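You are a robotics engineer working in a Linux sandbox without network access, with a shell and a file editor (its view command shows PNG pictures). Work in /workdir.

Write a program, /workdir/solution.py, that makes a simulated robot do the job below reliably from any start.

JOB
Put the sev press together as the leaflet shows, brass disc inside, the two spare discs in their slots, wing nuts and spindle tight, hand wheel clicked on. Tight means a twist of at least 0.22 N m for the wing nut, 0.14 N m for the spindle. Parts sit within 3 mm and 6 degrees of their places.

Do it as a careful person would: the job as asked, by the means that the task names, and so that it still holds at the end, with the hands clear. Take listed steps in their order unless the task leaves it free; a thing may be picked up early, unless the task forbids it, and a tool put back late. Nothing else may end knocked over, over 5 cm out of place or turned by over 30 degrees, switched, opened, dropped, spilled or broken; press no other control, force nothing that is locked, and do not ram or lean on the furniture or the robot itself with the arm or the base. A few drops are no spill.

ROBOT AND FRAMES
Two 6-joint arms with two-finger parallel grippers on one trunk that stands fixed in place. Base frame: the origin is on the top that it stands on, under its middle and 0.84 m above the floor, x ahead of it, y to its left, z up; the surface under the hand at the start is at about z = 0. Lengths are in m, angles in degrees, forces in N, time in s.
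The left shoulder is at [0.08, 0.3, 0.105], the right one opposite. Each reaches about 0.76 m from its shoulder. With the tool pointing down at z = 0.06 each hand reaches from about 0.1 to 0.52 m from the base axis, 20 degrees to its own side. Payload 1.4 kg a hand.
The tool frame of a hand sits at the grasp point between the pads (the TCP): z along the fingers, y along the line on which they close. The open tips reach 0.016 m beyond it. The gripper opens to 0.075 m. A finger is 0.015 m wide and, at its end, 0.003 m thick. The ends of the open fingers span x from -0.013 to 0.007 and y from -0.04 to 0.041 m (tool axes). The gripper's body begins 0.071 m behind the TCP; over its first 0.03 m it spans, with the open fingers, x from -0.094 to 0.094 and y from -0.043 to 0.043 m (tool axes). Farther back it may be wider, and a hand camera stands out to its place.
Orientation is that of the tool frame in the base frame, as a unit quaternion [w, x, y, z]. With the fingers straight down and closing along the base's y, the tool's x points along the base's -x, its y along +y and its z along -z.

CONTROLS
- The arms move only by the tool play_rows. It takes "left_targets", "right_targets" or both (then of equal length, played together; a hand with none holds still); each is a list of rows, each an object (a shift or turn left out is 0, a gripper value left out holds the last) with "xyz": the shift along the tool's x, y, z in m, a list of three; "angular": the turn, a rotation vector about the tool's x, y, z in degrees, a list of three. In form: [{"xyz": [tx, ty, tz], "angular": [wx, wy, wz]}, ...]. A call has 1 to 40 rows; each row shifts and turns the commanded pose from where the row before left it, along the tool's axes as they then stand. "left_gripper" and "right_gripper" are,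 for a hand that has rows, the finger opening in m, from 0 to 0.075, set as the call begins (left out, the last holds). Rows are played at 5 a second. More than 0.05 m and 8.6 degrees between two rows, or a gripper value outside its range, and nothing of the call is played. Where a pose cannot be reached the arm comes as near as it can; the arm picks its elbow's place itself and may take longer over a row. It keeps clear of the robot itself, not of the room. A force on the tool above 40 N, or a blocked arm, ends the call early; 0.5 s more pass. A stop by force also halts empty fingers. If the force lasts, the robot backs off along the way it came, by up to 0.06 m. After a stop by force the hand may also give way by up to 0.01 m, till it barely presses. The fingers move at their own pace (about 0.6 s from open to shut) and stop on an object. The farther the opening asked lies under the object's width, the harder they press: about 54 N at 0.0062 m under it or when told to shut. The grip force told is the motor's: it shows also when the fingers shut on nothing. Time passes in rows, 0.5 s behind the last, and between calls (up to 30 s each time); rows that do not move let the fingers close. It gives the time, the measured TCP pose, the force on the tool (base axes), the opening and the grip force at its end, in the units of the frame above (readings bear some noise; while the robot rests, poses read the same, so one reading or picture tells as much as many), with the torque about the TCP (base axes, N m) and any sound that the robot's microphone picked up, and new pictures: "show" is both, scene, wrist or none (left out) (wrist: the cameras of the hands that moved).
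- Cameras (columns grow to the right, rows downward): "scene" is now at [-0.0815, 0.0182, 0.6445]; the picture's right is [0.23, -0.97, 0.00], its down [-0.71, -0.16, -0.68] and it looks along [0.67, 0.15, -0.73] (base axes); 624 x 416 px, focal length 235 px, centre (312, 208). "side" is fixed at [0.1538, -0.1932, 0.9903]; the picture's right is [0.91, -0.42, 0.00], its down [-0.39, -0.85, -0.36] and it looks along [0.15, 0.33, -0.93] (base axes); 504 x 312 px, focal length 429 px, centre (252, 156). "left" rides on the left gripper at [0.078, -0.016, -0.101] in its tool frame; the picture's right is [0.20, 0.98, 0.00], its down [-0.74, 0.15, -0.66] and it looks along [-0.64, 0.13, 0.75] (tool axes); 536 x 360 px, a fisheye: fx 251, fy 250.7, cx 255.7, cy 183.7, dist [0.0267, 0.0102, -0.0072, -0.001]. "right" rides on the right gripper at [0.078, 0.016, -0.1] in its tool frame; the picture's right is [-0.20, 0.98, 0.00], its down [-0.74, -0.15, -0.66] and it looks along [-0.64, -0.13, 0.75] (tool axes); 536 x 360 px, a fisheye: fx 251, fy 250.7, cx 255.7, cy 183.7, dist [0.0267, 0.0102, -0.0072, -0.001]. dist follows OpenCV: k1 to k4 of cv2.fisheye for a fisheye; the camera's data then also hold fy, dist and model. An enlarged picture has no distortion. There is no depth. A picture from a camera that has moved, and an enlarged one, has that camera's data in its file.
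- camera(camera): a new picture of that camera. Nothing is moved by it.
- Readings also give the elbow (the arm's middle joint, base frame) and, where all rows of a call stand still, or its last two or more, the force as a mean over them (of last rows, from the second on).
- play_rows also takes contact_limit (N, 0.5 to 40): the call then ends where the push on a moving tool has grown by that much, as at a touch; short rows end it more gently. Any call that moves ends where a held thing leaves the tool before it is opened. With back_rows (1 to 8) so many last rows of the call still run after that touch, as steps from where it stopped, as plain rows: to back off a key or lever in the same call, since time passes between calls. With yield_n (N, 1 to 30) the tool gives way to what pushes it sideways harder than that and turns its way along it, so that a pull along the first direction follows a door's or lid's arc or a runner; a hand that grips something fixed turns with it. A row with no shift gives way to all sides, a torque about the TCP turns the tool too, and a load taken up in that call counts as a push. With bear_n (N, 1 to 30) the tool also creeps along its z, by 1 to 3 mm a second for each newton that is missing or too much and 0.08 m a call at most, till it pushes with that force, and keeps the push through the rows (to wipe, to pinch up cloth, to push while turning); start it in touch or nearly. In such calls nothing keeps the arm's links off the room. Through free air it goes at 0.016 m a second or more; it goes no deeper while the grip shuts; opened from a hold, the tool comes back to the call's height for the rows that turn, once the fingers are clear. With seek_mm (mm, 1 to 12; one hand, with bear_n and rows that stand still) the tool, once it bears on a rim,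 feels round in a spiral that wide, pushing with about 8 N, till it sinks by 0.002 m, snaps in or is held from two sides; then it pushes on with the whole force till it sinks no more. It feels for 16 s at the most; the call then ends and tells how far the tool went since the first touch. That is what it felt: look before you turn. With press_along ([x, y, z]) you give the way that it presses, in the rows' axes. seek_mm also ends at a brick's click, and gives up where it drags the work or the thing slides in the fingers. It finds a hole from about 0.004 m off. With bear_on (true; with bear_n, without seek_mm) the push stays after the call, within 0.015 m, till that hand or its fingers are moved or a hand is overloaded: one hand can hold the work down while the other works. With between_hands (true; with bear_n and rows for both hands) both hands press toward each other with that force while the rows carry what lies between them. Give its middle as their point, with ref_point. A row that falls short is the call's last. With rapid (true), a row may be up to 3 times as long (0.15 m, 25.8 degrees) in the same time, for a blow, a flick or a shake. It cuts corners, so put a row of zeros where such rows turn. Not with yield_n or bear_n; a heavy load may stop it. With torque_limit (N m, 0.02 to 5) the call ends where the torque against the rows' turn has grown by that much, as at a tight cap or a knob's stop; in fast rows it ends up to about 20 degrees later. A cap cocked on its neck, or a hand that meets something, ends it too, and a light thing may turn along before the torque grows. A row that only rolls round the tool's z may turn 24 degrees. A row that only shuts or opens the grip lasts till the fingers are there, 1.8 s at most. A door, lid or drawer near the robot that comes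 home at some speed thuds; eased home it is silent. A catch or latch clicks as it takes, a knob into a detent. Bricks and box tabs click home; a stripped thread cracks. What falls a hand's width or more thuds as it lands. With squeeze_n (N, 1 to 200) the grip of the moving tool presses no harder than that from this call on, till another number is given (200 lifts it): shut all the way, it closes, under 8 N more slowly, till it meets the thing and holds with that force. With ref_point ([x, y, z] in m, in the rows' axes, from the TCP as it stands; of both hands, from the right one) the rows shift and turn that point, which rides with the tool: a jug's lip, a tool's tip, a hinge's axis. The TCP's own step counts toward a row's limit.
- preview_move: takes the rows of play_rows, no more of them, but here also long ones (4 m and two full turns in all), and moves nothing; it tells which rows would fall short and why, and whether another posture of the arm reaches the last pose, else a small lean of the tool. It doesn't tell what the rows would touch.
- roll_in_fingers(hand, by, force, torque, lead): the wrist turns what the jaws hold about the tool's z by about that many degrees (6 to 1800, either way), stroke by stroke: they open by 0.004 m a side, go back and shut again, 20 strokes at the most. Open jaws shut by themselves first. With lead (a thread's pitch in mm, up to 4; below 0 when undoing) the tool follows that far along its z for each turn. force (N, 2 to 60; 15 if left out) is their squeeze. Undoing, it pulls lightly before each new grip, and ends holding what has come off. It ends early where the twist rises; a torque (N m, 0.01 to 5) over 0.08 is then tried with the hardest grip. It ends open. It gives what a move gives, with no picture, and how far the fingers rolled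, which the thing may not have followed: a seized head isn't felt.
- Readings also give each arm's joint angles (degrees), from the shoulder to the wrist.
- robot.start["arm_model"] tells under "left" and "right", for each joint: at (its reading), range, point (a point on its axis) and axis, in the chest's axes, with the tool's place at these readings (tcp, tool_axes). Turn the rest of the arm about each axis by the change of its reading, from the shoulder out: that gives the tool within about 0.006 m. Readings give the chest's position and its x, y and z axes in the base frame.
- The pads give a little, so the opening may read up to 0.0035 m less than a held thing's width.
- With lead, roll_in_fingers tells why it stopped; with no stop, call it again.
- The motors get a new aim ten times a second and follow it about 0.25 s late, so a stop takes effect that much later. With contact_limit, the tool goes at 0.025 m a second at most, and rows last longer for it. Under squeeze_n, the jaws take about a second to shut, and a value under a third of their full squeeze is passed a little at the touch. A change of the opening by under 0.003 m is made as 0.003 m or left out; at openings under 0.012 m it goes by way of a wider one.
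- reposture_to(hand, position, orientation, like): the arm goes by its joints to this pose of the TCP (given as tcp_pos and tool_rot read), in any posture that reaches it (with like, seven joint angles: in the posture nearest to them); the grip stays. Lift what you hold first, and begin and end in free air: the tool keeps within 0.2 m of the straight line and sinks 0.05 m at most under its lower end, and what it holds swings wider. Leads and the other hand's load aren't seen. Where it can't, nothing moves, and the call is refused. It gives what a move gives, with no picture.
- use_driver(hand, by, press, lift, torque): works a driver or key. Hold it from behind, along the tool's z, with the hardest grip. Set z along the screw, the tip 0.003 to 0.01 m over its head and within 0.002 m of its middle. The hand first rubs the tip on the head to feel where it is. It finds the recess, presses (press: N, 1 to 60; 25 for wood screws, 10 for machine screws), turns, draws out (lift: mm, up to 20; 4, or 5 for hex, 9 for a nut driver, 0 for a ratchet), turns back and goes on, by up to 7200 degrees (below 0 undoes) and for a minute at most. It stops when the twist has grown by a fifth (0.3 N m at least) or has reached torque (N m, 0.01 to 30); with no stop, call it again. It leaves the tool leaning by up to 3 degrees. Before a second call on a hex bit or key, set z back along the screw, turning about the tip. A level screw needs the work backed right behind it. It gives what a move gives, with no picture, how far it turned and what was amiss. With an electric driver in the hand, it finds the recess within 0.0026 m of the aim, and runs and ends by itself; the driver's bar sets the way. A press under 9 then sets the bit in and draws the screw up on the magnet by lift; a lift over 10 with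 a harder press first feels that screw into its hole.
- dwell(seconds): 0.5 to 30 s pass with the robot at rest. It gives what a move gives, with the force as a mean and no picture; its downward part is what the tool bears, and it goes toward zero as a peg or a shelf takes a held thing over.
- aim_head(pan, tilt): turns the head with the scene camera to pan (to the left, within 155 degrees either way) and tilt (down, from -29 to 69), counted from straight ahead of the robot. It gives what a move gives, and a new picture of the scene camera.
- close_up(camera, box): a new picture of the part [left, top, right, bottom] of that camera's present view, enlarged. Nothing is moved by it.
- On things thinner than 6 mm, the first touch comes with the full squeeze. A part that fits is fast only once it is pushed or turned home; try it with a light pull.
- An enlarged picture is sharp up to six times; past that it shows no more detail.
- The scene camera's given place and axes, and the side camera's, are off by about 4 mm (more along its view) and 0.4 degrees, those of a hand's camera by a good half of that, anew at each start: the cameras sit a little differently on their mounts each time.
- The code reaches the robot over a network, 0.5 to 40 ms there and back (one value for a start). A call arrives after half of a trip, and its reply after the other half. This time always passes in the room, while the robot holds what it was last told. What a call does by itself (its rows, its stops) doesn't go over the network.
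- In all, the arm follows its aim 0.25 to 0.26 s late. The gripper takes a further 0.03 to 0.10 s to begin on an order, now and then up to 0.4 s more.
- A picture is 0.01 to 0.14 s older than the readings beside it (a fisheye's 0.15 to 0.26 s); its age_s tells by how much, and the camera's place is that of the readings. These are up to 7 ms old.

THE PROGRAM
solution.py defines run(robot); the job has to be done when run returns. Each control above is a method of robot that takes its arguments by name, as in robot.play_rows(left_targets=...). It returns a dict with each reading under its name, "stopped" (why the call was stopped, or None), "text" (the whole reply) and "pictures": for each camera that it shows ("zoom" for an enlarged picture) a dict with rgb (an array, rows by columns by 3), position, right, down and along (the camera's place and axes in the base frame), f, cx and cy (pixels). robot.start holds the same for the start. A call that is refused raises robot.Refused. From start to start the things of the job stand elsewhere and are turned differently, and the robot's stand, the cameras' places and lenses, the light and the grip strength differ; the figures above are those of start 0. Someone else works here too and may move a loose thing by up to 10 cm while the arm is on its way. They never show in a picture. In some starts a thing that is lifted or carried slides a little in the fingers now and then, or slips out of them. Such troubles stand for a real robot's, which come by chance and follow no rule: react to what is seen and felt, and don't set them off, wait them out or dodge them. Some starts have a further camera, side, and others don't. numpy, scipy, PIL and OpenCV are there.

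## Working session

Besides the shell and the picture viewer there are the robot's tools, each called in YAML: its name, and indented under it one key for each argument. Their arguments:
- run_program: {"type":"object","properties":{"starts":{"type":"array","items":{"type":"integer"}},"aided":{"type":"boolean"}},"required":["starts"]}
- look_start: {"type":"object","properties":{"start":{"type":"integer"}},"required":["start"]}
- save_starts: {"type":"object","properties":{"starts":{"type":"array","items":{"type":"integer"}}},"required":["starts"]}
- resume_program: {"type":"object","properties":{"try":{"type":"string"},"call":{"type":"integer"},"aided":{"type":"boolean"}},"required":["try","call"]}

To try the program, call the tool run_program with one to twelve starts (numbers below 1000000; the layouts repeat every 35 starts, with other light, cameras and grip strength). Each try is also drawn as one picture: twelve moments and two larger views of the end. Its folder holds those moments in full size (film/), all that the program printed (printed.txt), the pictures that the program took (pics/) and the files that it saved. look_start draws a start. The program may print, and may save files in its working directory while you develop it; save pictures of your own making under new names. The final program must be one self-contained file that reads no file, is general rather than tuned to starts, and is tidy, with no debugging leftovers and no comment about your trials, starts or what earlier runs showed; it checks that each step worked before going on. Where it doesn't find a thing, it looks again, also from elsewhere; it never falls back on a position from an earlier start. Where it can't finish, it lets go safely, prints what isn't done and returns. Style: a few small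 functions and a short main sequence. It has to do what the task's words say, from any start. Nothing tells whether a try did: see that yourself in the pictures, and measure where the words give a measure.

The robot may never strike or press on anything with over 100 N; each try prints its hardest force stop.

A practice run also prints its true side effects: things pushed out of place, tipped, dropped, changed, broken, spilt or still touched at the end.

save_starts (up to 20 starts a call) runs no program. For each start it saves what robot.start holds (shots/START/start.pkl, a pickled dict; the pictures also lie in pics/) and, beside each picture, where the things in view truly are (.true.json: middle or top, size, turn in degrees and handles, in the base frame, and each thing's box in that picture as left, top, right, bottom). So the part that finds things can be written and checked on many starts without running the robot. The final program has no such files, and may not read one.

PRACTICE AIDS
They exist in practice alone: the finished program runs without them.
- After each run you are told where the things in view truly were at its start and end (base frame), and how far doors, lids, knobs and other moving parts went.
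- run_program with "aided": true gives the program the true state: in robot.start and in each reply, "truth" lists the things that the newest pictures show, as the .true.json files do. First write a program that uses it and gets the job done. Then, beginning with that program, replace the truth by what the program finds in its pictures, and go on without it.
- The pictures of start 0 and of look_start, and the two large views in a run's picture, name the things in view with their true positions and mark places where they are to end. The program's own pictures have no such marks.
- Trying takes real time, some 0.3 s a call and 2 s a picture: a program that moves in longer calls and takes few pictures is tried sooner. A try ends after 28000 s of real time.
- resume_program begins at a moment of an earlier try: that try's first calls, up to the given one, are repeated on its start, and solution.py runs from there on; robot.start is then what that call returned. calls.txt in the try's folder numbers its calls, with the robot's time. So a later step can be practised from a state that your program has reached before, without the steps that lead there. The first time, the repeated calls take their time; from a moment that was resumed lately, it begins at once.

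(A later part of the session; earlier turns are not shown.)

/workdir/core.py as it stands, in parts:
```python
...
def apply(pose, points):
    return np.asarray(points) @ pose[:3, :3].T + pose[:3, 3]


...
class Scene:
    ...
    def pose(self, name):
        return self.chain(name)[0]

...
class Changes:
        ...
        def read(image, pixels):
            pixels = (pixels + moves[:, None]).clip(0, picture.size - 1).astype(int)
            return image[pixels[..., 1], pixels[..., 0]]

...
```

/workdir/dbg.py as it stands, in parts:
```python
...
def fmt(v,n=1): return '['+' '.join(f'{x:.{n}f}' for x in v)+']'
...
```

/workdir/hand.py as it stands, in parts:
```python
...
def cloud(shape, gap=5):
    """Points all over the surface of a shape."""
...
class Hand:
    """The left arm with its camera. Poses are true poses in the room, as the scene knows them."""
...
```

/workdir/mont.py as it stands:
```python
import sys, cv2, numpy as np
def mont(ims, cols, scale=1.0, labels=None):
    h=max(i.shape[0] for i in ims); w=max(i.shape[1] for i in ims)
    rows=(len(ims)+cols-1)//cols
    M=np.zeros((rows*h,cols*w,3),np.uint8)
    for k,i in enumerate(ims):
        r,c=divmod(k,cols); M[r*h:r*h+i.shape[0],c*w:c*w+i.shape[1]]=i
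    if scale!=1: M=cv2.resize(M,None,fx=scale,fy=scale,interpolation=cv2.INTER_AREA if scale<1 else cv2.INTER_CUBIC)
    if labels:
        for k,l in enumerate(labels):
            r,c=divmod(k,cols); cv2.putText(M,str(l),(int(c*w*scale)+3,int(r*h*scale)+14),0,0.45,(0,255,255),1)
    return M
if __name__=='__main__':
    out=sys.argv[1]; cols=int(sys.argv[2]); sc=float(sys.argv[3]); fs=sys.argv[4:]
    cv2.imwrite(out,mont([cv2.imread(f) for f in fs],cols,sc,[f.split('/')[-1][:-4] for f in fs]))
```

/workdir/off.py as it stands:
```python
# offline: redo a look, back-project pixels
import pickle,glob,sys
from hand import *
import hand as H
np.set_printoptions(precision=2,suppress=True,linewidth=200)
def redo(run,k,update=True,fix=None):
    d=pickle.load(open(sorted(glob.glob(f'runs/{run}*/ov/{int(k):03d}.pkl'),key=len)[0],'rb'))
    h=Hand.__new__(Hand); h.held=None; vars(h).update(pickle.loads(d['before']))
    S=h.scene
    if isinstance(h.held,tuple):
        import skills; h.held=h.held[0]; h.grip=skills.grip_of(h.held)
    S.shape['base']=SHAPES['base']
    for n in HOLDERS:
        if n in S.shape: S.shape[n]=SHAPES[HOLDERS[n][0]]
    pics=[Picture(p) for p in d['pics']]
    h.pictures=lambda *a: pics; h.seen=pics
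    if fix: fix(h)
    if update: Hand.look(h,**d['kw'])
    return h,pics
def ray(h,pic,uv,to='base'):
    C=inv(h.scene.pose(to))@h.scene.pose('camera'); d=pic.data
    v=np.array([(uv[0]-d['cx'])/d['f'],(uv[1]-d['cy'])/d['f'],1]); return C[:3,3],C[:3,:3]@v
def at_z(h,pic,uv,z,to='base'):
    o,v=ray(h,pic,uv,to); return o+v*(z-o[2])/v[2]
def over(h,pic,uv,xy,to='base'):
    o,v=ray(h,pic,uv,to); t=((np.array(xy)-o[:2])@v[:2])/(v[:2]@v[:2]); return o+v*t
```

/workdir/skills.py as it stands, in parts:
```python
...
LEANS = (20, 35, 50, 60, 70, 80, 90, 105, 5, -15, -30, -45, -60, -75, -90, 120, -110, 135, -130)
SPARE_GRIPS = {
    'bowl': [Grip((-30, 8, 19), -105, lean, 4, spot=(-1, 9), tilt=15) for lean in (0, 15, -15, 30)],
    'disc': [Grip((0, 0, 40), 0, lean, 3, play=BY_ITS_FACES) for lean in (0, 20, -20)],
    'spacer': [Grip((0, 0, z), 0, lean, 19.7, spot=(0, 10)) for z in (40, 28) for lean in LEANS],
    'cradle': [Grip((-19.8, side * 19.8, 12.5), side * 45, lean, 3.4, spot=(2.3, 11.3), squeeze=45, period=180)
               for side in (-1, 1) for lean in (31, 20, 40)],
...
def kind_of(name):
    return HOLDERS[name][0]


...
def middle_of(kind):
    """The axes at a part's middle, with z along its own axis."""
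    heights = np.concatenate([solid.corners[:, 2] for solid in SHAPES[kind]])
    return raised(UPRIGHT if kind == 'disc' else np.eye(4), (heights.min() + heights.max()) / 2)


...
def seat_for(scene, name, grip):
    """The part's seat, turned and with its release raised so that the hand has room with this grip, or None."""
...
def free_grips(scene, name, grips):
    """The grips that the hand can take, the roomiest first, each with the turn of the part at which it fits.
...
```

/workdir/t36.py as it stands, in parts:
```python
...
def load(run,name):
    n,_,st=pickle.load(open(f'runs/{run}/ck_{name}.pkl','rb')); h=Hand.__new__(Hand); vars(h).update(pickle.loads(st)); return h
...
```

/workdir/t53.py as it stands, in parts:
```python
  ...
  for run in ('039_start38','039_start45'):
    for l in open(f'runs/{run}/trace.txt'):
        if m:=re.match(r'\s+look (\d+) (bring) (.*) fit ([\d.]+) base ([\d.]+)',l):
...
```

```bash
cd /workdir; for s in 73 78 81; do d=runs/042_start$s; echo == $s; grep -B6 -A8 RAISED $d/trace.txt | cut -c1-190; done; cat t23.py t54.py
```

```text
== 73
#429 t373 approach n1 tool [113.6 8.6 44.0 80.5 132.8 -18.8] miss [0.4 0.3 0.5] w41.8/0 F[-0.9 1.3 -1.0] Tz-0.03   
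#430 t374 approach n1 tool [114.0 8.2 43.2 80.4 132.6 -18.8] miss [0.8 -0.2 0.2] w41.8/0 F[1.5 -1.2 1.0] Tz-0.01   
#431 t375 approach n1 tool [112.8 8.6 42.3 80.5 133.4 -19.1] miss [-0.5 0.2 -0.4] w41.8/0 F[-2.9 1.3 -1.1] Tz0.03   
#432 t377 grasp n0 tool [112.6 8.2 41.1 80.3 133.3 -19.3] miss  w25.4/28 F[0.0 0.3 1.4] Tz-0.02   
   look 83 grasp bridge fit 0.86 base 0.63 at [114.7 4.6 16.0 0.2 -0.3 0.2] inhand [-0.9 0.0 -1.3 -0.2 -0.0 -0.0]
#435 t378 bring n4 bridge [111.8 5.8 51.9 1.0 1.3 0.2] miss [-1.9 0.9 -9.0] w25.4/28 F[0.0 0.5 -2.3] Tz0.01   
#436 t382 travel n11 tool [-5.6 2.5 220.3 76.3 132.7 -19.4] miss [-3.5 -1.4 7.3] w0.0/42 F[-2.1 0.7 -2.0] Tz-0.01 RAISED stopped in row 11 (left hand): the held thing left the tool; the comm
#437 t385 travel n8 tool [-98.5 140.0 180.1 30.2 166.9 -2.6] miss [1.1 -0.3 0.4] w20.1/0 F[0.0 0.0 1.2] Tz-0.02   
   look 84 view_from bridge fit 0.04 base 0.58 at [-2.3 -1.9 7.9 0.0 -0.1 2.5] 
   look 85 find_standing bridge fit 0.15 base 0.56 at [-2.7 -2.1 7.9 0.0 -0.1 2.5] 
   look 86 find_standing bridge fit 0.15 base 0.56 at [-2.8 -2.2 7.9 0.0 -0.1 2.5] 
   look 87 find_standing bridge fit 0.21 base 0.57 at [-2.9 -2.3 7.9 0.0 -0.1 2.5] 
   look 88 find_standing bridge fit 0.12 base 0.59 at [-3.5 -1.0 7.9 0.0 -0.1 2.8] 
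   look 89 find_standing bridge fit 0.16 base 0.60 at [-3.5 -1.0 7.9 0.0 -0.1 2.8] 
   look 90 find_standing bridge fit 0.15 base 0.57 at [-3.5 -1.0 7.9 0.0 -0.1 2.8] 
== 78
#903 t1124 approach n1 tool [-131.2 42.2 31.4 -13.4 149.5 3.9] miss [-0.2 1.0 -0.7] w61.2/0 F[1.5 -1.0 0.0] Tz0.02   
#904 t1125 approach n1 tool [-132.2 40.9 30.6 -13.3 149.6 3.8] miss [-1.1 -0.4 -0.7] w61.2/0 F[-0.4 1.0 -0.2] Tz0.01   
#905 t1126 approach n1 tool [-131.4 41.6 30.6 -13.3 149.6 3.9] miss [-0.2 0.4 -0.0] w61.2/0 F[-0.2 0.5 -0.3] Tz0.02   
#906 t1128 grasp n0 tool [-131.0 41.4 30.2 -12.9 149.6 3.9] miss  w43.7/27 F[0.5 -0.1 1.0] Tz-0.02   
   look 182 grasp wheel fit 0.66 base 0.71 at [-126.6 42.0 7.8 -0.1 0.0 45.2] inhand [-0.7 0.1 -1.1 0.2 -0.1 -0.5]
#909 t1131 bring n4 wheel [-127.8 43.1 50.4 0.4 0.1 45.4] miss [-0.7 1.2 -2.3] w43.7/27 F[0.1 -0.2 -0.5] Tz-0.05   
#910 t1133 travel n12 tool [-131.2 24.9 175.4 -2.8 149.1 0.7] miss [-126.4 29.7 -64.2] w19.0/0 F[1.7 0.2 1.6] Tz0.01 RAISED stopped in row 4 (left hand): the held thing left the tool; the co
#911 t1135 travel n4 tool [-102.1 139.6 180.1 29.0 167.5 -2.5] miss [-1.7 0.0 -0.1] w20.1/0 F[-1.8 0.4 -1.0] Tz0.01   
   look 183 view_from wheel fit 0.00 base 0.54 at [-126.1 25.3 8.0 0.1 -0.1 37.6] 
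#913 t1136 travel n1 tool [-99.8 139.8 180.2 28.6 167.6 -2.2] miss [0.7 -0.0 -0.1] w20.1/0 F[0.0 0.9 0.0] Tz-0.02   
   look 184 view_from wheel fit 0.00 base 0.53 at [-126.1 25.3 8.0 0.1 -0.1 37.6] 
#920 t1139 travel n4 tool [-70.2 239.3 165.7 0.1 177.3 0.4] miss [1.0 -0.8 0.2] w20.1/0 F[-1.5 1.0 -0.8] Tz-0.03   
   look 185 view_from wheel fit 0.00 base 0.60 at [-126.1 25.3 8.0 0.1 -0.1 37.6] 
#928 t1142 travel n11 tool [-88.7 11.0 150.7 92.0 146.6 -5.8] miss [0.9 1.1 0.7] w20.1/0 F[-1.0 1.2 -0.2] Tz0.01   
   look 186 view_from wheel fit 0.00 base 0.62 at [-126.2 25.1 8.0 0.1 -0.1 37.7] 
== 81
#600 t661 approach n1 tool [-130.5 -74.7 29.1 -0.8 152.0 -0.3] miss [-0.0 0.1 -0.2] w30.0/0 F[-0.1 0.9 0.3] Tz0.04   
#601 t662 approach n1 tool [-130.6 -75.3 28.8 -0.8 152.0 -0.4] miss [-0.0 -0.6 0.8] w30.0/0 F[0.8 -2.0 1.1] Tz-0.03   
#602 t662 approach n1 tool [-130.3 -74.5 27.0 -1.0 152.0 -0.3] miss [0.1 0.2 -0.8] w30.0/0 F[-0.7 -0.1 0.1] Tz0.0   
#603 t664 grasp n0 tool [-129.9 -74.0 26.1 -1.0 151.7 -0.1] miss  w14.0/29 F[0.1 -0.4 1.5] Tz0.03   
   look 119 grasp second nut fit 0.78 base 0.71 at [-125.8 -73.9 8.3 -0.5 -0.2 0.2] inhand [-0.2 -0.1 -1.5 0.5 0.1 0.3]
#606 t666 bring n4 second nut [-127.4 -71.9 50.2 -0.1 0.1 0.1] miss [-1.2 1.7 -3.1] w14.0/29 F[0.1 1.6 -1.3] Tz0.01   
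#607 t668 travel n8 tool [-113.2 -70.6 160.7 1.5 151.9 -0.5] miss [-109.3 -13.8 -46.4] w0.0/46 F[-1.3 2.9 -1.7] Tz-0.01 RAISED stopped in row 4 (left hand): the held thing left the tool; the
#608 t670 travel n8 tool [-99.1 140.6 180.0 29.1 167.4 -2.5] miss [1.0 0.7 -0.1] w19.9/0 F[-0.8 0.7 -0.3] Tz0.0   
   look 120 view_from second nut fit 0.08 base 0.63 at [-109.4 -70.7 7.8 0.1 -0.0 -1.6] 
#610 t671 travel n1 tool [-99.3 140.3 179.7 29.6 167.8 -2.4] miss [0.6 0.1 -0.4] w19.9/0 F[0.0 0.4 -1.4] Tz0.0   
   look 121 view_from second nut fit 0.08 base 0.60 at [-109.4 -70.7 7.8 0.1 -0.0 -1.6] 
#616 t685 travel n4 tool [-71.3 238.3 165.0 0.0 177.0 0.1] miss [-1.0 -2.0 -0.2] w19.9/0 F[2.1 1.9 1.7] Tz-0.03   
   look 122 view_from second nut fit 0.00 base 0.67 at [-109.4 -70.7 7.8 0.1 -0.0 -1.6] 
#622 t691 travel n11 tool [-89.2 11.3 150.1 92.5 146.7 -6.1] miss [0.4 1.1 0.1] w19.9/0 F[0.1 -0.6 0.3] Tz-0.04   
   look 123 view_from second nut fit 0.10 base 0.69 at [-109.4 -71.0 7.8 0.1 -0.0 -1.6] 
# overlay at high magnification: python t23.py run:look:idx[:x0,y0,size] ...
from off import *
import dbg; Hand.look=dbg._look
ims=[]
for a in sys.argv[1:]:
    run,k,i,*box=a.split(':'); h,p=redo(run,k); pic=p[int(i)]; S=h.scene
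    x0,y0,w=map(int,box[0].split(',')) if box else (0,0,pic.size.max())
    f=600/w; im=pic.data['rgb'][y0:y0+w,x0:x0+w,::-1].copy(); im=cv2.convertScaleAbs(im,alpha=max(1,110/im.mean())); im=cv2.resize(im,None,fx=f,fy=f,interpolation=cv2.INTER_CUBIC)
    view=inv(S.pose('camera'))
    for n,(P,_) in S.visible_edges(pic,[n for n in S.shape if n!='fingers'],5).items():
        for u,v in ((pic.project(apply(view@S.pose(n),P))-(x0,y0))*f-.5).round().astype(int):
            if u>=0 and v>=0: im[v:v+2,u:u+2]=(0,255,0)
    ims.append(im)
cv2.imwrite('tmp/a.png',dbg.mont(ims,2))
# offline find_lost on recorded drops
from off import *
import dbg,re,time,skills; from skills import *; from dbg import fmt; Hand.look=dbg._look
def cases(pat):
    for f in sorted(glob.glob(f'runs/{pat}*/trace.txt')):
        run=f.split('/')[1]
        for part in open(f).read().split('===== ')[1:]:
            name=re.match(r'(.*?) \d+ real',part)[1]
            if 'RAISED' not in part or name not in HOLDERS: continue
            a,b=part.split('RAISED',1); b=re.split(r'look \d+ grasp',b)[0]; L=re.findall(r'look (\d+) view_from',b)
            if len(L)>=4: yield run,name,re.search(r'look (\d+) view_from',a)[1],L[1:4]
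def show(name,r):
    M=r[2]@middle_of(kind_of(name)); return f'{r[0]:.0f}/{r[1]:.2f} {fmt(M[:3,3],0)} t{np.degrees(np.arccos(M[2,2])):.0f}'
if __name__=='__main__':
  for i,(run,name,b,L) in enumerate(cases(sys.argv[1])):
    if i%2!=int(sys.argv[2]): continue
    t=time.time(); before=redo(run,b)[0].shot; shots=[]; poses=[]
    for k in L:
        h,p=redo(run,k); h.before={name:before}; poses+=standing_guesses(h,name,yaws_of(h.scene,name))[:2]
        if not shots: fallen=fallen_guesses(h,name)
        shots.append((deepcopy(h.scene),p[:1]))
    pickle.dump((fallen,poses,[(s,[q.data for q in p]) for s,p in shots]),open(f'tmp/lost_{run}_{name}.pkl','wb'))
    t1=time.time(); A=max((weigh(name,p,shots) for p in fallen+poses),key=lambda r:r[0]); t2=time.time()
    B=max((weigh(name,sighted(name,p,shots),shots) for p in fallen),key=lambda r:r[0],default=A)
    print(run[-2:],name,'old',show(name,A),'new',show(name,B),f'{t1-t:.0f}+{t2-t1:.0f}+{time.time()-t2:.0f}s',flush=True)
```

```bash
cd /workdir && for d in runs/042_start7[0-2]; do awk '/===== ring/{f=1} f&&/===== barrel/{exit} f' $d/trace.txt | grep -v "travel\|view_from" | cut -c1-170 | tail -22; done | head -30; grep -h "DONE ring" runs/042_*/trace.txt; ls runs/042_start73/film
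```

```text
#300 t275 approach n1 tool [14.4 232.4 29.6 -118.7 117.7 16.8] miss [0.6 0.4 0.4] w19.7/0 F[0.0 0.8 0.8] Tz0.02   
#301 t275 approach n1 tool [13.2 232.1 27.2 -118.4 118.3 17.2] miss [-0.8 0.1 -1.6] w19.7/0 F[-0.2 0.5 -0.5] Tz0.03   
#302 t276 approach n1 tool [13.2 232.1 27.2 -118.4 118.3 17.2] miss [-0.7 0.1 -0.7] w19.7/0 F[0.1 0.2 0.0] Tz-0.02   
#303 t277 approach n1 tool [14.2 231.3 27.5 -118.2 118.4 17.4] miss [0.4 -0.7 -0.4] w19.7/0 F[-0.8 0.1 0.3] Tz0.03   
#304 t278 approach n1 tool [14.1 231.8 27.5 -118.2 118.4 17.4] miss [0.1 -0.1 -0.0] w19.7/0 F[-0.8 0.5 0.5] Tz-0.01   
#305 t280 grasp n0 tool [13.8 232.6 27.7 -118.4 118.1 17.6] miss  w4.1/16 F[-1.2 0.5 -0.4] Tz-0.03   
   look 58 grasp ring fit 0.92 base 0.00 at [36.9 235.0 15.8 -0.5 0.2 91.1] inhand [-0.1 0.6 -1.0 -0.1 0.2 -1.1]
#308 t281 bring n4 ring [35.8 234.5 57.5 0.1 0.4 91.3] miss [-0.6 -0.4 -3.1] w4.4/16 F[0.0 -0.2 0.2] Tz0.0   
   look 59 bring ring fit 0.86 base 0.62 at [-0.5 0.3 114.6 14.9 -1.2 -0.3] inhand [-0.2 0.6 -0.8 -0.0 0.2 -1.2]
#313 t288 approach n1 ring [0.3 -0.4 109.2 15.3 -0.2 -0.2] miss [0.4 -0.5 -0.8] w4.4/16 F[-1.5 -0.2 -0.5] Tz0.02   
#314 t288 approach n1 ring [-0.5 -0.6 108.1 15.3 -0.2 -0.3] miss [-0.4 -0.5 0.2] w4.4/17 F[-2.0 1.9 -1.6] Tz0.0   
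#315 t289 approach n1 ring [0.3 -0.2 107.8 15.3 -0.2 -0.2] miss [0.3 -0.1 0.3] w4.4/16 F[2.3 -3.2 1.1] Tz0.01   
#316 t290 dip n1 ring [-0.8 1.1 102.7 15.3 0.3 0.1] miss [-0.8 1.0 -0.2] w4.4/17 F[-1.9 1.1 -1.0] Tz-0.03   
   look 60 dip ring fit 0.88 base 0.56 at [-0.5 1.0 102.6 15.4 0.2 -0.0] inhand [-0.2 0.6 -0.8 -0.0 0.2 -1.2]
#320 t291 approach n1 ring [0.6 0.1 97.8 15.2 0.0 -0.0] miss [0.7 -0.8 1.5] w4.4/17 F[0.8 0.1 -0.2] Tz-0.01   
#321 t292 approach n1 ring [-0.3 0.8 92.8 15.4 0.3 0.0] miss [-0.3 -0.2 -1.4] w4.4/16 F[-0.5 -0.1 0.6] Tz0.01   
#322 t293 dip n1 ring [-0.6 -1.2 93.6 15.3 0.2 0.0] miss [-0.3 1.0 0.8] w4.4/17 F[-1.7 2.2 -0.7] Tz-0.07   
#323 t294 release n1 ring [0.4 -0.7 92.7 15.0 0.1 0.1] miss [1.0 0.6 -1.0] w4.4/17 F[0.2 -0.3 0.5] Tz0.03   
#324 t295 release n0 tool [-2.3 18.2 110.3 4.7 161.8 21.8] miss  w12.2/0 F[-0.2 -0.1 -0.5] Tz-0.03   
#325 t296 release n4 tool [-1.9 13.7 134.6 4.6 161.7 21.3] miss [0.8 2.1 0.2] w12.2/0 F[-1.5 -0.4 -1.1] Tz-0.01   
   look 61 check_seat ring fit 0.81 base 0.62 at [0.5 0.6 80.9 0.2 -0.2 0.0] 
DONE ring #327 t296 [0.5 0.6 80.9 0.2 -0.2 0.0] 0.81
#294 t262 approach n1 tool [13.6 233.8 31.6 -118.5 117.8 17.2] miss [-0.2 1.8 0.9] w19.9/0 F[0.4 -0.4 1.0] Tz0.05   
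#295 t263 approach n1 tool [14.5 231.7 29.7 -118.4 118.0 17.2] miss [0.6 -0.6 -0.0] w19.9/0 F[-0.2 -0.2 0.0] Tz-0.02   
#296 t263 approach n1 tool [13.8 231.5 28.7 -118.4 118.0 17.3] miss [-0.2 -0.5 -0.3] w19.9/0 F[1.3 1.6 -0.2] Tz-0.02   
#297 t266 grasp n0 tool [12.1 231.3 26.9 -118.2 118.4 17.6] miss  w4.3/18 F[0.0 -0.2 -0.7] Tz0.03   
   look 58 grasp ring fit 0.93 base 0.00 at [34.8 234.0 15.6 -0.7 0.1 90.1] inhand [-1.2 0.7 -1.4 0.5 0.3 -0.3]
#300 t267 bring n4 ring [35.9 233.3 57.0 -0.3 0.3 90.2] miss [1.2 -0.7 -3.4] w4.3/18 F[-0.5 -0.1 -0.8] Tz-0.02   
   look 59 bring ring fit 0.90 base 0.67 at [-1.5 -1.1 114.2 14.8 -0.9 0.0] inhand [-1.1 0.7 -1.6 0.5 0.3 -0.3]
#305 t273 approach n1 ring [-0.5 0.4 110.6 15.3 -0.2 0.0] miss [-0.3 0.4 0.9] w4.3/17 F[-1.5 1.7 0.5] Tz-0.01   
DONE ring #327 t296 [0.5 0.6 80.9 0.2 -0.2 0.0] 0.81
DONE ring #321 t283 [-0.5 -0.6 80.8 -0.0 -0.2 0.2] 0.88
DONE ring #328 t283 [-0.0 1.0 80.8 0.3 -0.7 -0.0] 0.47
DONE ring #330 t288 [-1.5 0.7 79.5 -0.8 2.0 0.3] 0.55
DONE ring #324 t291 [-0.4 1.3 80.8 0.0 -0.0 0.3] 0.80
DONE ring #338 t297 [-0.3 0.5 80.8 0.1 -0.3 0.2] 0.76
DONE ring #336 t296 [-0.1 -0.4 80.9 -0.1 -0.2 -0.0] 0.80
DONE ring #338 t301 [-0.5 0.1 80.8 -0.0 -0.1 -0.0] 0.87
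DONE ring #329 t297 [-0.2 1.7 80.7 -1.7 -1.5 0.3] 0.43
DONE ring #339 t298 [-0.4 -0.0 80.4 -0.1 -2.1 -0.1] 0.62
DONE ring #324 t290 [-1.2 0.7 79.8 -1.3 2.2 0.3] 0.55
DONE ring #311 t285 [0.1 0.6 80.9 0.1 -0.0 -0.3] 0.86
00_0s.png
01_27s.png
02_52s.png
03_74s.png
04_96s.png
05_124s.png
06_166s.png
07_209s.png
08_266s.png
09_329s.png
10_431s.png
11_537s.png
```

```bash
cd /workdir && cat off.py && python - <<'E'
import pickle,cv2,re,sys,numpy as np
from mont import mont
ims=[];lab=[]
for s in (73,78,81):
    t=open(f'runs/042_start{s}/trace.txt').read().split('RAISED',1)[1]
    L=re.findall(r'look (\d+) view_from',t)[1:4]
    for k in L:
        d=pickle.load(open(f'runs/042_start{s}/ov/{int(k):03d}.pkl','rb')); ims.append(d['pics'][0]['rgb'][...,::-1]); lab.append(f'{s} {k}')
cv2.imwrite('tmp/a.png',mont(ims,3,1.0,lab))
E
```

```text
# offline: redo a look, back-project pixels
import pickle,glob,sys
from hand import *
import hand as H
np.set_printoptions(precision=2,suppress=True,linewidth=200)
def redo(run,k,update=True,fix=None):
    d=pickle.load(open(sorted(glob.glob(f'runs/{run}*/ov/{int(k):03d}.pkl'),key=len)[0],'rb'))
    h=Hand.__new__(Hand); h.held=None; vars(h).update(pickle.loads(d['before']))
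    S=h.scene
    if isinstance(h.held,tuple):
        import skills; h.held=h.held[0]; h.grip=skills.grip_of(h.held)
    S.shape['base']=SHAPES['base']
    for n in HOLDERS:
        if n in S.shape: S.shape[n]=SHAPES[HOLDERS[n][0]]
    pics=[Picture(p) for p in d['pics']]
    h.pictures=lambda *a: pics; h.seen=pics
    if fix: fix(h)
    if update: Hand.look(h,**d['kw'])
    return h,pics
def ray(h,pic,uv,to='base'):
    C=inv(h.scene.pose(to))@h.scene.pose('camera'); d=pic.data
    v=np.array([(uv[0]-d['cx'])/d['f'],(uv[1]-d['cy'])/d['f'],1]); return C[:3,3],C[:3,:3]@v
def at_z(h,pic,uv,z,to='base'):
    o,v=ray(h,pic,uv,to); return o+v*(z-o[2])/v[2]
def over(h,pic,uv,xy,to='base'):
    o,v=ray(h,pic,uv,to); t=((np.array(xy)-o[:2])@v[:2])/(v[:2]@v[:2]); return o+v*t
```

View /workdir/tmp/a.png

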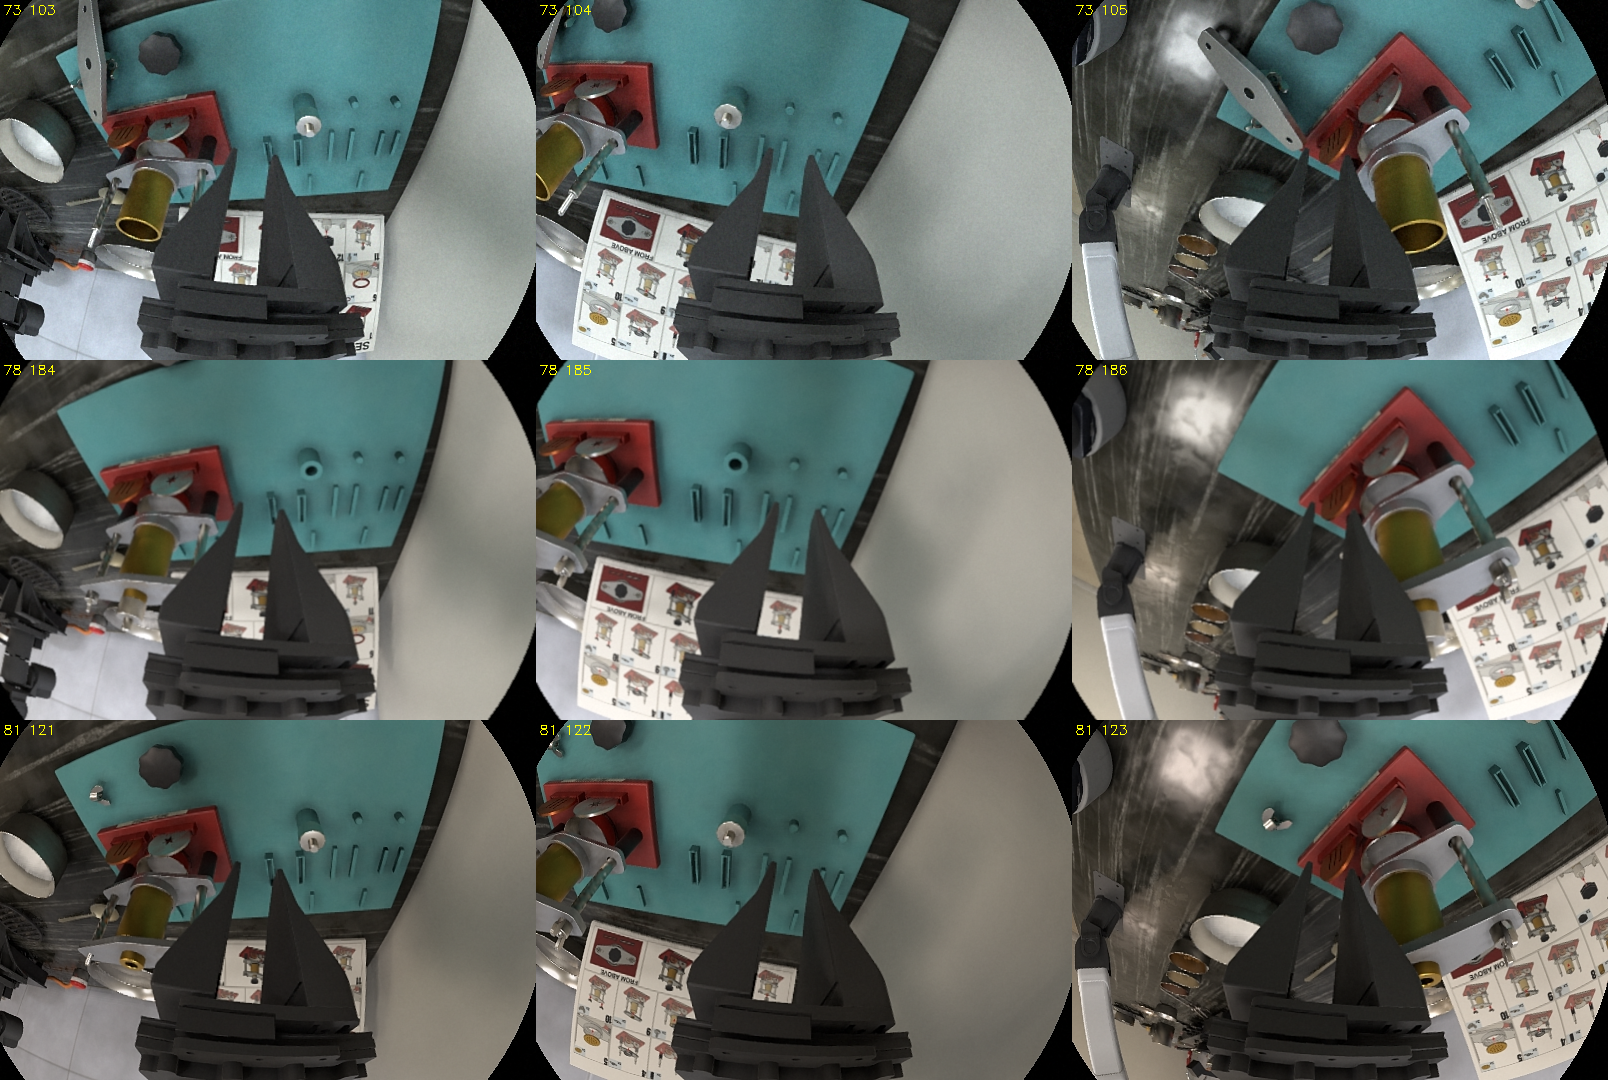

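```bash
cd /workdir && cat > t58.py <<'E'
from off import *
import dbg,re,time; from skills import *; from dbg import fmt; Hand.look=dbg._look
def after_lost(run,name,nth=0):
    t=open(f'runs/{run}/trace.txt').read().split('RAISED',1)[1]
    L=re.findall(r'look (\d+) view_from',t)
    h,p=redo(run,L[4],update=False); return h
if __name__=='__main__':
  for run,name in (('042_start81','second nut'),('042_start73','bridge')):
    h=after_lost(run,name); S=h.scene; P=S.pose(name); k=kind_of(name)
    print(run,'middle',fmt((P@middle_of(k))[:3,3]),'in mat',fmt((S.local[name]@middle_of(k))[:3,3]),'\naxes\n',P[:3,:3].round(2),'lowest',apply(P,cloud(SHAPES[k]))[:,2].min(),h.lost)
    t=time.time(); G=list(free_grips(S,name,SPARE_GRIPS[k])); print(len(G),'free grips',time.time()-t)
    for g,same in G: print('  ',SPARE_GRIPS[k].index(g),g.width,'tool z',(P@same@g.tool)[:3,2].round(2),'y',(P@same@g.tool)[:3,1].round(2),'seat',seat_for(S,name,g) is not None)
    if k=='nut':
        print('seatable',[(i,LEANS[i%len(LEANS)]) for i,g in enumerate(SPARE_GRIPS[k]) if seat_for(S,name,g)])
E
python t58.py
```

```text
042_start81 middle [239.4 70.7 16.1] in mat [-113.8 -52.7 15.7] 
axes
 [[ 0.93 -0.31  0.21]
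 [-0.2   0.05  0.98]
 [-0.32 -0.95 -0.02]] lowest 8.456505960270468 set()
0 free grips 0.3249320983886719
seatable [(0, 20), (1, 35), (2, 50), (3, 60), (4, 70), (5, 80), (6, 90), (9, -15), (10, -30), (11, -45), (12, -60), (13, -75), (19, 20), (20, 35), (21, 50), (22, 60), (23, 70), (24, 80), (25, 90), (29, -30), (30, -45), (31, -60), (32, -75)]
042_start73 middle [324.6 62.8 20.0] in mat [-38.6 8.6 19.5] 
axes
 [[ 0.97 -0.2   0.11]
 [ 0.2   0.98  0.03]
 [-0.11 -0.01  0.99]] lowest 8.285254381107807 set()
0 free grips 0.2257394790649414
```

```bash
cd /workdir && awk '/===== star/{f=1} f&&/===== ribbon/{exit} f' runs/042_start70/trace.txt | grep -v "travel\|view_from\|approach" | cut -c1-175; echo; awk '/===== ribbon/{f=1} f&&/===== first sp/{exit} f' runs/042_start71/trace.txt | grep -v "travel\|view_from\|approach" | cut -c1-175 | tail -9; echo; grep -B12 -A22 "^#730 " runs/042_start71/trace.txt | cut -c1-165; grep -h "DONE.*\(star\|ribbon\)" runs/042_*/trace.txt | cut -c1-80
```

```text
===== star disc 51 real 67
   look 13 grasp star disc fit 0.83 base 0.62 at [41.5 135.3 8.1 0.0 -0.1 0.1] 
#57 t51 grasp n3 tool [42.7 134.5 70.7 -0.3 179.5 -0.4] miss [1.4 -0.7 2.6] w20.4/0 F[0.0 -0.4 -0.1] Tz0.02   
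   look 14 grasp star disc fit 0.79 base 0.65 at [41.5 135.3 8.1 0.0 -0.1 0.1] 
#67 t58 grasp n0 tool [41.7 135.0 55.1 0.9 -179.9 0.4] miss  w2.4/33 F[0.5 0.2 0.6] Tz0.01   
   look 15 grasp star disc fit 0.85 base 0.61 at [41.2 135.6 8.1 -0.2 0.3 0.6] inhand [0.4 0.0 -1.0 -0.0 0.2 0.0]
#70 t60 bring n4 star disc [40.0 135.5 47.9 -0.1 0.9 0.6] miss [-0.5 -0.0 -5.3] w2.4/32 F[-0.3 1.2 -1.4] Tz-0.01   
   look 16 bring star disc fit 0.88 base 0.74 at [-48.3 33.3 49.9 1.6 -1.1 -89.5] inhand [0.4 -0.0 -1.2 0.0 0.4 0.0]
#79 t68 insert n1 star disc [-48.4 31.6 44.3 1.6 -1.4 -90.2] miss [0.3 -0.4 1.3] w2.4/32 F[-0.1 0.6 -0.7] Tz-0.05   
   look 17 insert star disc fit 0.93 base 0.74 at [-48.6 31.5 44.4 1.6 -1.3 -90.3] inhand [0.5 -0.0 -1.4 0.0 0.4 0.0]
#87 t74 press_in n6 star disc [-48.3 31.7 26.1 1.4 -1.3 -90.1] miss [0.9 -0.3 1.1] w2.4/33 F[0.8 -0.7 0.8] Tz0.03   
#88 t75 lower n1 star disc [-49.6 30.5 22.2 1.2 -1.6 -89.9] miss [3.2 -1.3 3.2] w2.4/32 F[1.7 -1.1 2.0] Tz-0.04   
#89 t76 release n1 star disc [-49.7 30.0 22.5 1.2 -1.4 -90.1] miss [0.0 -0.5 0.3] w2.4/32 F[2.8 -1.3 0.7] Tz-0.02   
#90 t76 release n0 tool [-50.6 29.6 68.3 125.9 126.2 1.1] miss  w11.2/0 F[-0.2 0.4 -0.4] Tz-0.04   
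#91 t78 release n4 tool [-50.7 29.5 90.4 126.0 126.6 1.1] miss [0.7 -0.0 -2.9] w11.2/0 F[0.3 0.2 -0.5] Tz-0.05   
   look 18 check_seat star disc fit 0.73 base 0.71 at [-49.8 32.9 22.1 -1.3 -0.0 -89.1] 
DONE star disc #93 t78 [-49.8 32.9 22.1 -1.3 -0.0 -89.1] 0.73

#108 t94 insert n1 ribbon disc [-48.9 -33.2 42.9 0.9 -1.4 -90.2] miss [0.1 -0.9 -0.1] w2.3/30 F[0.6 -1.5 -0.2] Tz0.04   
   look 24 insert ribbon disc fit 0.95 base 0.70 at [-49.6 -33.9 42.9 1.0 -1.3 -90.4] inhand [0.8 0.0 -0.9 0.0 -0.1 -0.0]
#118 t100 press_in n6 ribbon disc [-48.8 -33.0 26.9 0.9 -1.2 -90.4] miss [0.0 -1.1 2.3] w2.3/30 F[-0.1 0.3 -0.2] Tz-0.04   
#119 t102 lower n1 ribbon disc [-50.1 -33.2 22.3 0.9 -1.5 -90.1] miss [2.9 -0.9 3.3] w2.3/30 F[0.6 -0.4 2.3] Tz-0.03   
#120 t102 release n1 ribbon disc [-49.4 -34.1 22.7 1.0 -1.4 -90.2] miss [0.7 -1.0 0.4] w2.3/30 F[-0.2 -0.2 -0.5] Tz0.02   
#121 t103 release n0 tool [-50.5 -34.5 69.8 126.3 126.5 1.5] miss  w11.3/0 F[0.1 1.0 -1.1] Tz0.01   
#122 t105 release n4 tool [-50.0 -34.6 92.8 126.5 126.8 1.3] miss [1.1 -0.0 -2.0] w11.3/0 F[0.7 1.1 0.9] Tz0.01   
   look 25 check_seat ribbon disc fit 0.72 base 0.73 at [-49.5 -30.9 22.0 -1.7 0.2 -88.8] 
DONE ribbon disc #124 t105 [-49.5 -30.9 22.0 -1.7 0.2 -88.8] 0.72

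   look 142 follow_screw second nut fit 0.78 base 0.64 at [0.0 -62.0 164.1 -0.2 0.1 -79.7] 
#716 t837 twist n12 tool [-0.6 -57.5 182.7 97.5 122.7 -22.9] miss [0.5 0.3 -0.4] w33.5/40 F[0.8 -0.7 0.0] Tz0.04   
#717 t841 screw_down n12 tool [-4.3 -63.6 183.9 -18.4 150.8 4.5] miss [0.1 -0.5 0.6] w45.6/0 F[-0.3 0.5 -0.1] Tz-0.02   
   look 143 follow_screw second nut fit 0.72 base 0.65 at [0.0 -62.0 163.9 -0.2 -0.1 -170.4] 
#720 t846 twist n12 tool [-0.9 -57.2 184.0 97.2 122.6 -22.7] miss [0.2 0.6 1.2] w13.7/44 F[0.3 0.9 -0.3] Tz0.01   
#721 t849 screw_down n12 tool [-5.5 -62.6 183.9 -18.7 150.5 4.8] miss [-1.2 0.6 0.9] w45.6/0 F[0.0 1.0 1.4] Tz0.0   
   look 144 follow_screw second nut fit 0.77 base 0.65 at [0.0 -62.0 163.7 0.1 0.1 99.1] 
#724 t850 set_on n1 tool [-4.2 -64.5 181.6 -12.2 151.6 3.8] miss [0.2 -1.8 -1.5] w45.6/0 F[-0.3 0.9 -0.6] Tz0.01   
#725 t851 approach n1 tool [-3.9 -63.0 182.1 -11.8 151.3 3.5] miss [0.5 -0.1 -0.4] w45.6/0 F[0.5 -0.9 0.3] Tz-0.01   
#726 t854 twist n11 tool [-1.0 -56.8 182.6 96.9 122.4 -23.3] miss [0.1 1.1 -0.1] w33.5/40 F[-1.2 1.0 -0.4] Tz0.05   
#727 t858 screw_down n12 tool [-3.8 -61.5 183.3 -18.5 150.1 4.2] miss [0.6 1.5 0.5] w45.6/0 F[-0.5 -0.6 -0.3] Tz0.04   
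   look 145 follow_screw second nut fit 0.75 base 0.63 at [0.0 -62.1 163.4 -0.1 0.1 13.3] 
#730 t863 twist n12 tool [9.6 -70.9 189.0 51.3 140.2 -13.6] miss [10.5 -13.2 6.6] w3.5/48 F[-1.4 -1.2 -0.7] Tz0.32 stopped in row 9 (left hand): the held thing left 
#731 t865 screw_down n7 tool [-5.4 -62.3 182.7 -16.5 150.5 4.2] miss [-1.0 0.8 0.1] w46.4/0 F[-1.2 0.1 -1.1] Tz-0.03   
   look 146 follow_screw second nut fit 0.76 base 0.59 at [-0.1 -61.8 163.3 -0.2 -0.1 -24.5] 
#734 t867 set_on n5 tool [-5.8 -61.8 180.6 32.3 149.1 -7.5] miss [-1.8 -1.7 -2.1] w46.4/0 F[1.3 -2.6 0.6] Tz0.0   
#735 t868 approach n1 tool [-3.9 -59.9 181.9 32.3 148.9 -7.4] miss [0.3 0.4 0.1] w46.4/0 F[-1.9 0.6 -1.3] Tz0.0   
#736 t871 twist n7 tool [-3.9 -61.3 182.4 63.2 140.0 -16.6] miss [-2.8 -3.5 0.2] w12.9/37 F[1.1 0.8 1.1] Tz-0.08 stopped in row 6 (left hand): the torque grew by the
#737 t872 twist n1 tool [-3.6 -60.1 182.5 66.6 138.5 -17.0] miss [-0.9 -1.7 0.3] w12.9/38 F[-1.1 -0.6 -0.9] Tz0.1   
#738 t873 twist n1 tool [-3.5 -60.1 182.5 70.7 136.8 -18.2] miss [-1.0 -1.8 0.4] w13.3/38 F[-1.5 -1.6 0.5] Tz0.33   
#739 t874 twist n1 tool [-3.5 -60.1 182.5 74.5 134.7 -19.3] miss [-1.3 -1.9 0.3] w13.3/38 F[-2.0 -1.1 0.6] Tz0.41   
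#740 t876 twist n1 tool [-3.2 -59.8 182.6 79.2 132.6 -20.6] miss [-1.3 -1.9 0.4] w13.3/38 F[-0.3 -1.7 1.5] Tz0.38   
#741 t877 twist n1 tool [-3.1 -59.7 182.5 83.9 130.2 -21.4] miss [-1.4 -1.9 0.4] w13.3/39 F[-0.7 -2.5 1.6] Tz0.45   
#742 t878 twist n1 tool [-2.9 -59.8 182.5 88.6 127.6 -22.8] miss [-1.5 -2.0 0.3] w13.3/39 F[-1.4 -0.7 -0.2] Tz0.47   
#743 t881 screw_down n11 tool [-4.0 -61.8 182.7 -20.2 150.2 4.9] miss [0.4 1.3 0.2] w46.0/0 F[-0.4 1.0 -0.4] Tz-0.03   
   look 147 follow_screw second nut fit 0.46 base 0.61 at [0.0 -62.0 163.2 -0.1 -0.0 -60.9] 
#746 t885 set_on n8 tool [-5.1 -59.7 181.2 57.3 142.4 -13.1] miss [-1.8 -0.7 -1.4] w46.0/0 F[-2.1 0.3 -0.7] Tz0.02   
#747 t886 approach n1 tool [-3.4 -58.7 182.1 56.8 142.4 -13.8] miss [0.1 0.3 0.0] w46.0/0 F[-1.0 -0.4 -0.2] Tz-0.01   
#748 t887 screw_down n4 tool [-2.9 -58.8 208.9 56.9 142.0 -13.8] miss [0.7 -0.1 1.9] w46.0/0 F[-1.3 0.5 0.0] Tz-0.01   
DONE second nut #748 t887 [-0.1 -61.8 163.2 -0.3 -0.1 -43.3] 0.74
===== spindle 748 real 1723
#749 t890 travel n10 tool [-101.7 137.6 179.1 26.9 167.6 -2.0] miss [0.3 -1.7 -1.0] w20.3/0 F[0.5 -0.1 -0.3] Tz-0.02   
   look 148 view_from spindle fit 0.76 base 0.57 at [-38.6 186.4 8.9 0.0 -0.0 1.8] 
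#751 t892 travel n4 tool [-45.0 187.4 100.3 10.7 150.4 -2.7] miss [-1.6 0.4 -0.4] w43.3/0 F[1.2 -0.4 0.7] Tz0.03   
   look 149 grasp spindle fit 0.75 base 0.63 at [-39.2 186.6 8.9 0.0 -0.1 1.8] 
DONE star disc #93 t78 [-49.8 32.9 22.1 -1.3 -0.0 -89.1] 0.73
DONE ribbon disc #130 t110 [-49.0 -32.3 22.2 0.2 0.1 -89.9] 0.92
DONE star disc #84 t71 [-49.8 33.1 22.1 -1.6 -0.3 -88.6] 0.70
DONE ribbon disc #124 t105 [-49.5 -30.9 22.0 -1.7 0.2 -88.8] 0.72
DONE star disc #89 t74 [-49.2 33.2 22.1 -1.8 -0.2 -88.7] 0.70
DONE ribbon disc #127 t106 [-49.1 -33.2 22.2 0.8 1.1 -90.1] 0.86
DONE star disc #92 t70 [-49.8 32.1 22.2 -0.9 0.6 -89.7] 0.69
DONE ribbon disc #135 t106 [-49.1 -32.8 22.1 0.3 0.4 -90.0] 0.87
DONE star disc #84 t71 [-49.9 33.2 22.1 -1.6 -0.2 -89.7] 0.68
DONE ribbon disc #127 t107 [-49.7 -31.8 22.2 -0.9 0.5 -90.0] 0.68
DONE star disc #103 t86 [-49.7 32.5 22.2 -1.1 0.1 -89.3] 0.65
DONE ribbon disc #140 t117 [-49.5 -32.4 22.4 -0.3 1.1 -89.7] 0.69
DONE star disc #89 t75 [-49.8 32.9 22.2 -1.7 0.1 -89.7] 0.70
DONE ribbon disc #124 t105 [-49.4 -31.8 22.3 -0.9 0.4 -90.2] 0.71
DONE star disc #104 t89 [-49.5 33.2 22.1 -1.6 -0.5 -89.6] 0.76
DONE ribbon disc #142 t121 [-49.7 -30.9 22.1 -1.6 -0.1 -89.3] 0.72
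DONE star disc #85 t72 [-49.5 33.1 22.1 -1.5 -0.3 -89.5] 0.72
DONE ribbon disc #122 t103 [-49.0 -32.6 22.2 0.4 0.5 -90.2] 0.87
DONE star disc #94 t76 [-49.6 33.2 22.1 -1.6 -0.2 -89.2] 0.71
DONE ribbon disc #134 t110 [-49.5 -30.9 22.0 -1.6 -0.0 -89.1] 0.71
DONE star disc #91 t76 [-49.7 32.5 22.2 -0.9 0.1 -90.3] 0.71
DONE ribbon disc #130 t109 [-48.8 -31.4 22.3 -0.8 -0.6 -89.8] 0.83
DONE star disc #84 t72 [-49.6 32.8 22.1 -1.4 0.0 -88.9] 0.72
DONE ribbon disc #121 t104 [-48.9 -31.8 22.1 -0.3 -0.2 -90.4] 0.88
```

```bash
cd /workdir && ls && cat build.py && wc -l core.py hand.py skills.py && cat t58.py
```

```text
__pycache__
ba.py
build.py
col.py
core.py
dbg.py
dev.py
drops.py
drops2.py
fall.py
fing.py
fit.py
geo.py
hand.py
judge.py
kin.py
mont.py
off.py
old
pics
pist.py
plan.py
runs
shots
showlog.py
skills.py
solution.py
start0
t1.py
t10.py
t11.py
t12.py
t13.py
t14.py
t15.py
t16.py
t17.py
t18.py
t19.py
t2.py
t20.py
t21.py
t22.py
t23.py
t24.py
t25.py
t26.py
t27.py
t28.py
t29.py
t3.py
t30.py
t31.py
t32.py
t33.py
t34.py
t35.py
t36.py
t37.py
t38.py
t4.py
t40.py
t41.py
t42.py
t43.py
t44.py
t45.py
t46.py
t47.py
t48.py
t49.py
t5.py
t50.py
t51.py
t52.py
t53.py
t54.py
t55.py
t56.py
t57.py
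t58.py
t6.py
t7.py
t8.py
t9.py
tmp
vis.py
import re,sys
core=open('core.py').read()
rest=[re.sub(r'^from \w+ import \*\n','',open(f).read(),flags=re.M).strip('\n') for f in ('hand.py','skills.py')]
text=core.rstrip('\n')+'\n\n\n'+'\n\n\n'.join(rest)+'\n'
open(sys.argv[1] if len(sys.argv)>1 else 'solution.py','w').write(text)
print(len(text.splitlines()),'lines')
  553 core.py
  347 hand.py
  718 skills.py
 1618 total
from off import *
import dbg,re,time; from skills import *; from dbg import fmt; Hand.look=dbg._look
def after_lost(run,name,nth=0):
    t=open(f'runs/{run}/trace.txt').read().split('RAISED',1)[1]
    L=re.findall(r'look (\d+) view_from',t)
    h,p=redo(run,L[4],update=False); return h
if __name__=='__main__':
  for run,name in (('042_start81','second nut'),('042_start73','bridge')):
    h=after_lost(run,name); S=h.scene; P=S.pose(name); k=kind_of(name)
    print(run,'middle',fmt((P@middle_of(k))[:3,3]),'in mat',fmt((S.local[name]@middle_of(k))[:3,3]),'\naxes\n',P[:3,:3].round(2),'lowest',apply(P,cloud(SHAPES[k]))[:,2].min(),h.lost)
    t=time.time(); G=list(free_grips(S,name,SPARE_GRIPS[k])); print(len(G),'free grips',time.time()-t)
    for g,same in G: print('  ',SPARE_GRIPS[k].index(g),g.width,'tool z',(P@same@g.tool)[:3,2].round(2),'y',(P@same@g.tool)[:3,1].round(2),'seat',seat_for(S,name,g) is not None)
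    if k=='nut':
        print('seatable',[(i,LEANS[i%len(LEANS)]) for i,g in enumerate(SPARE_GRIPS[k]) if seat_for(S,name,g)])
```

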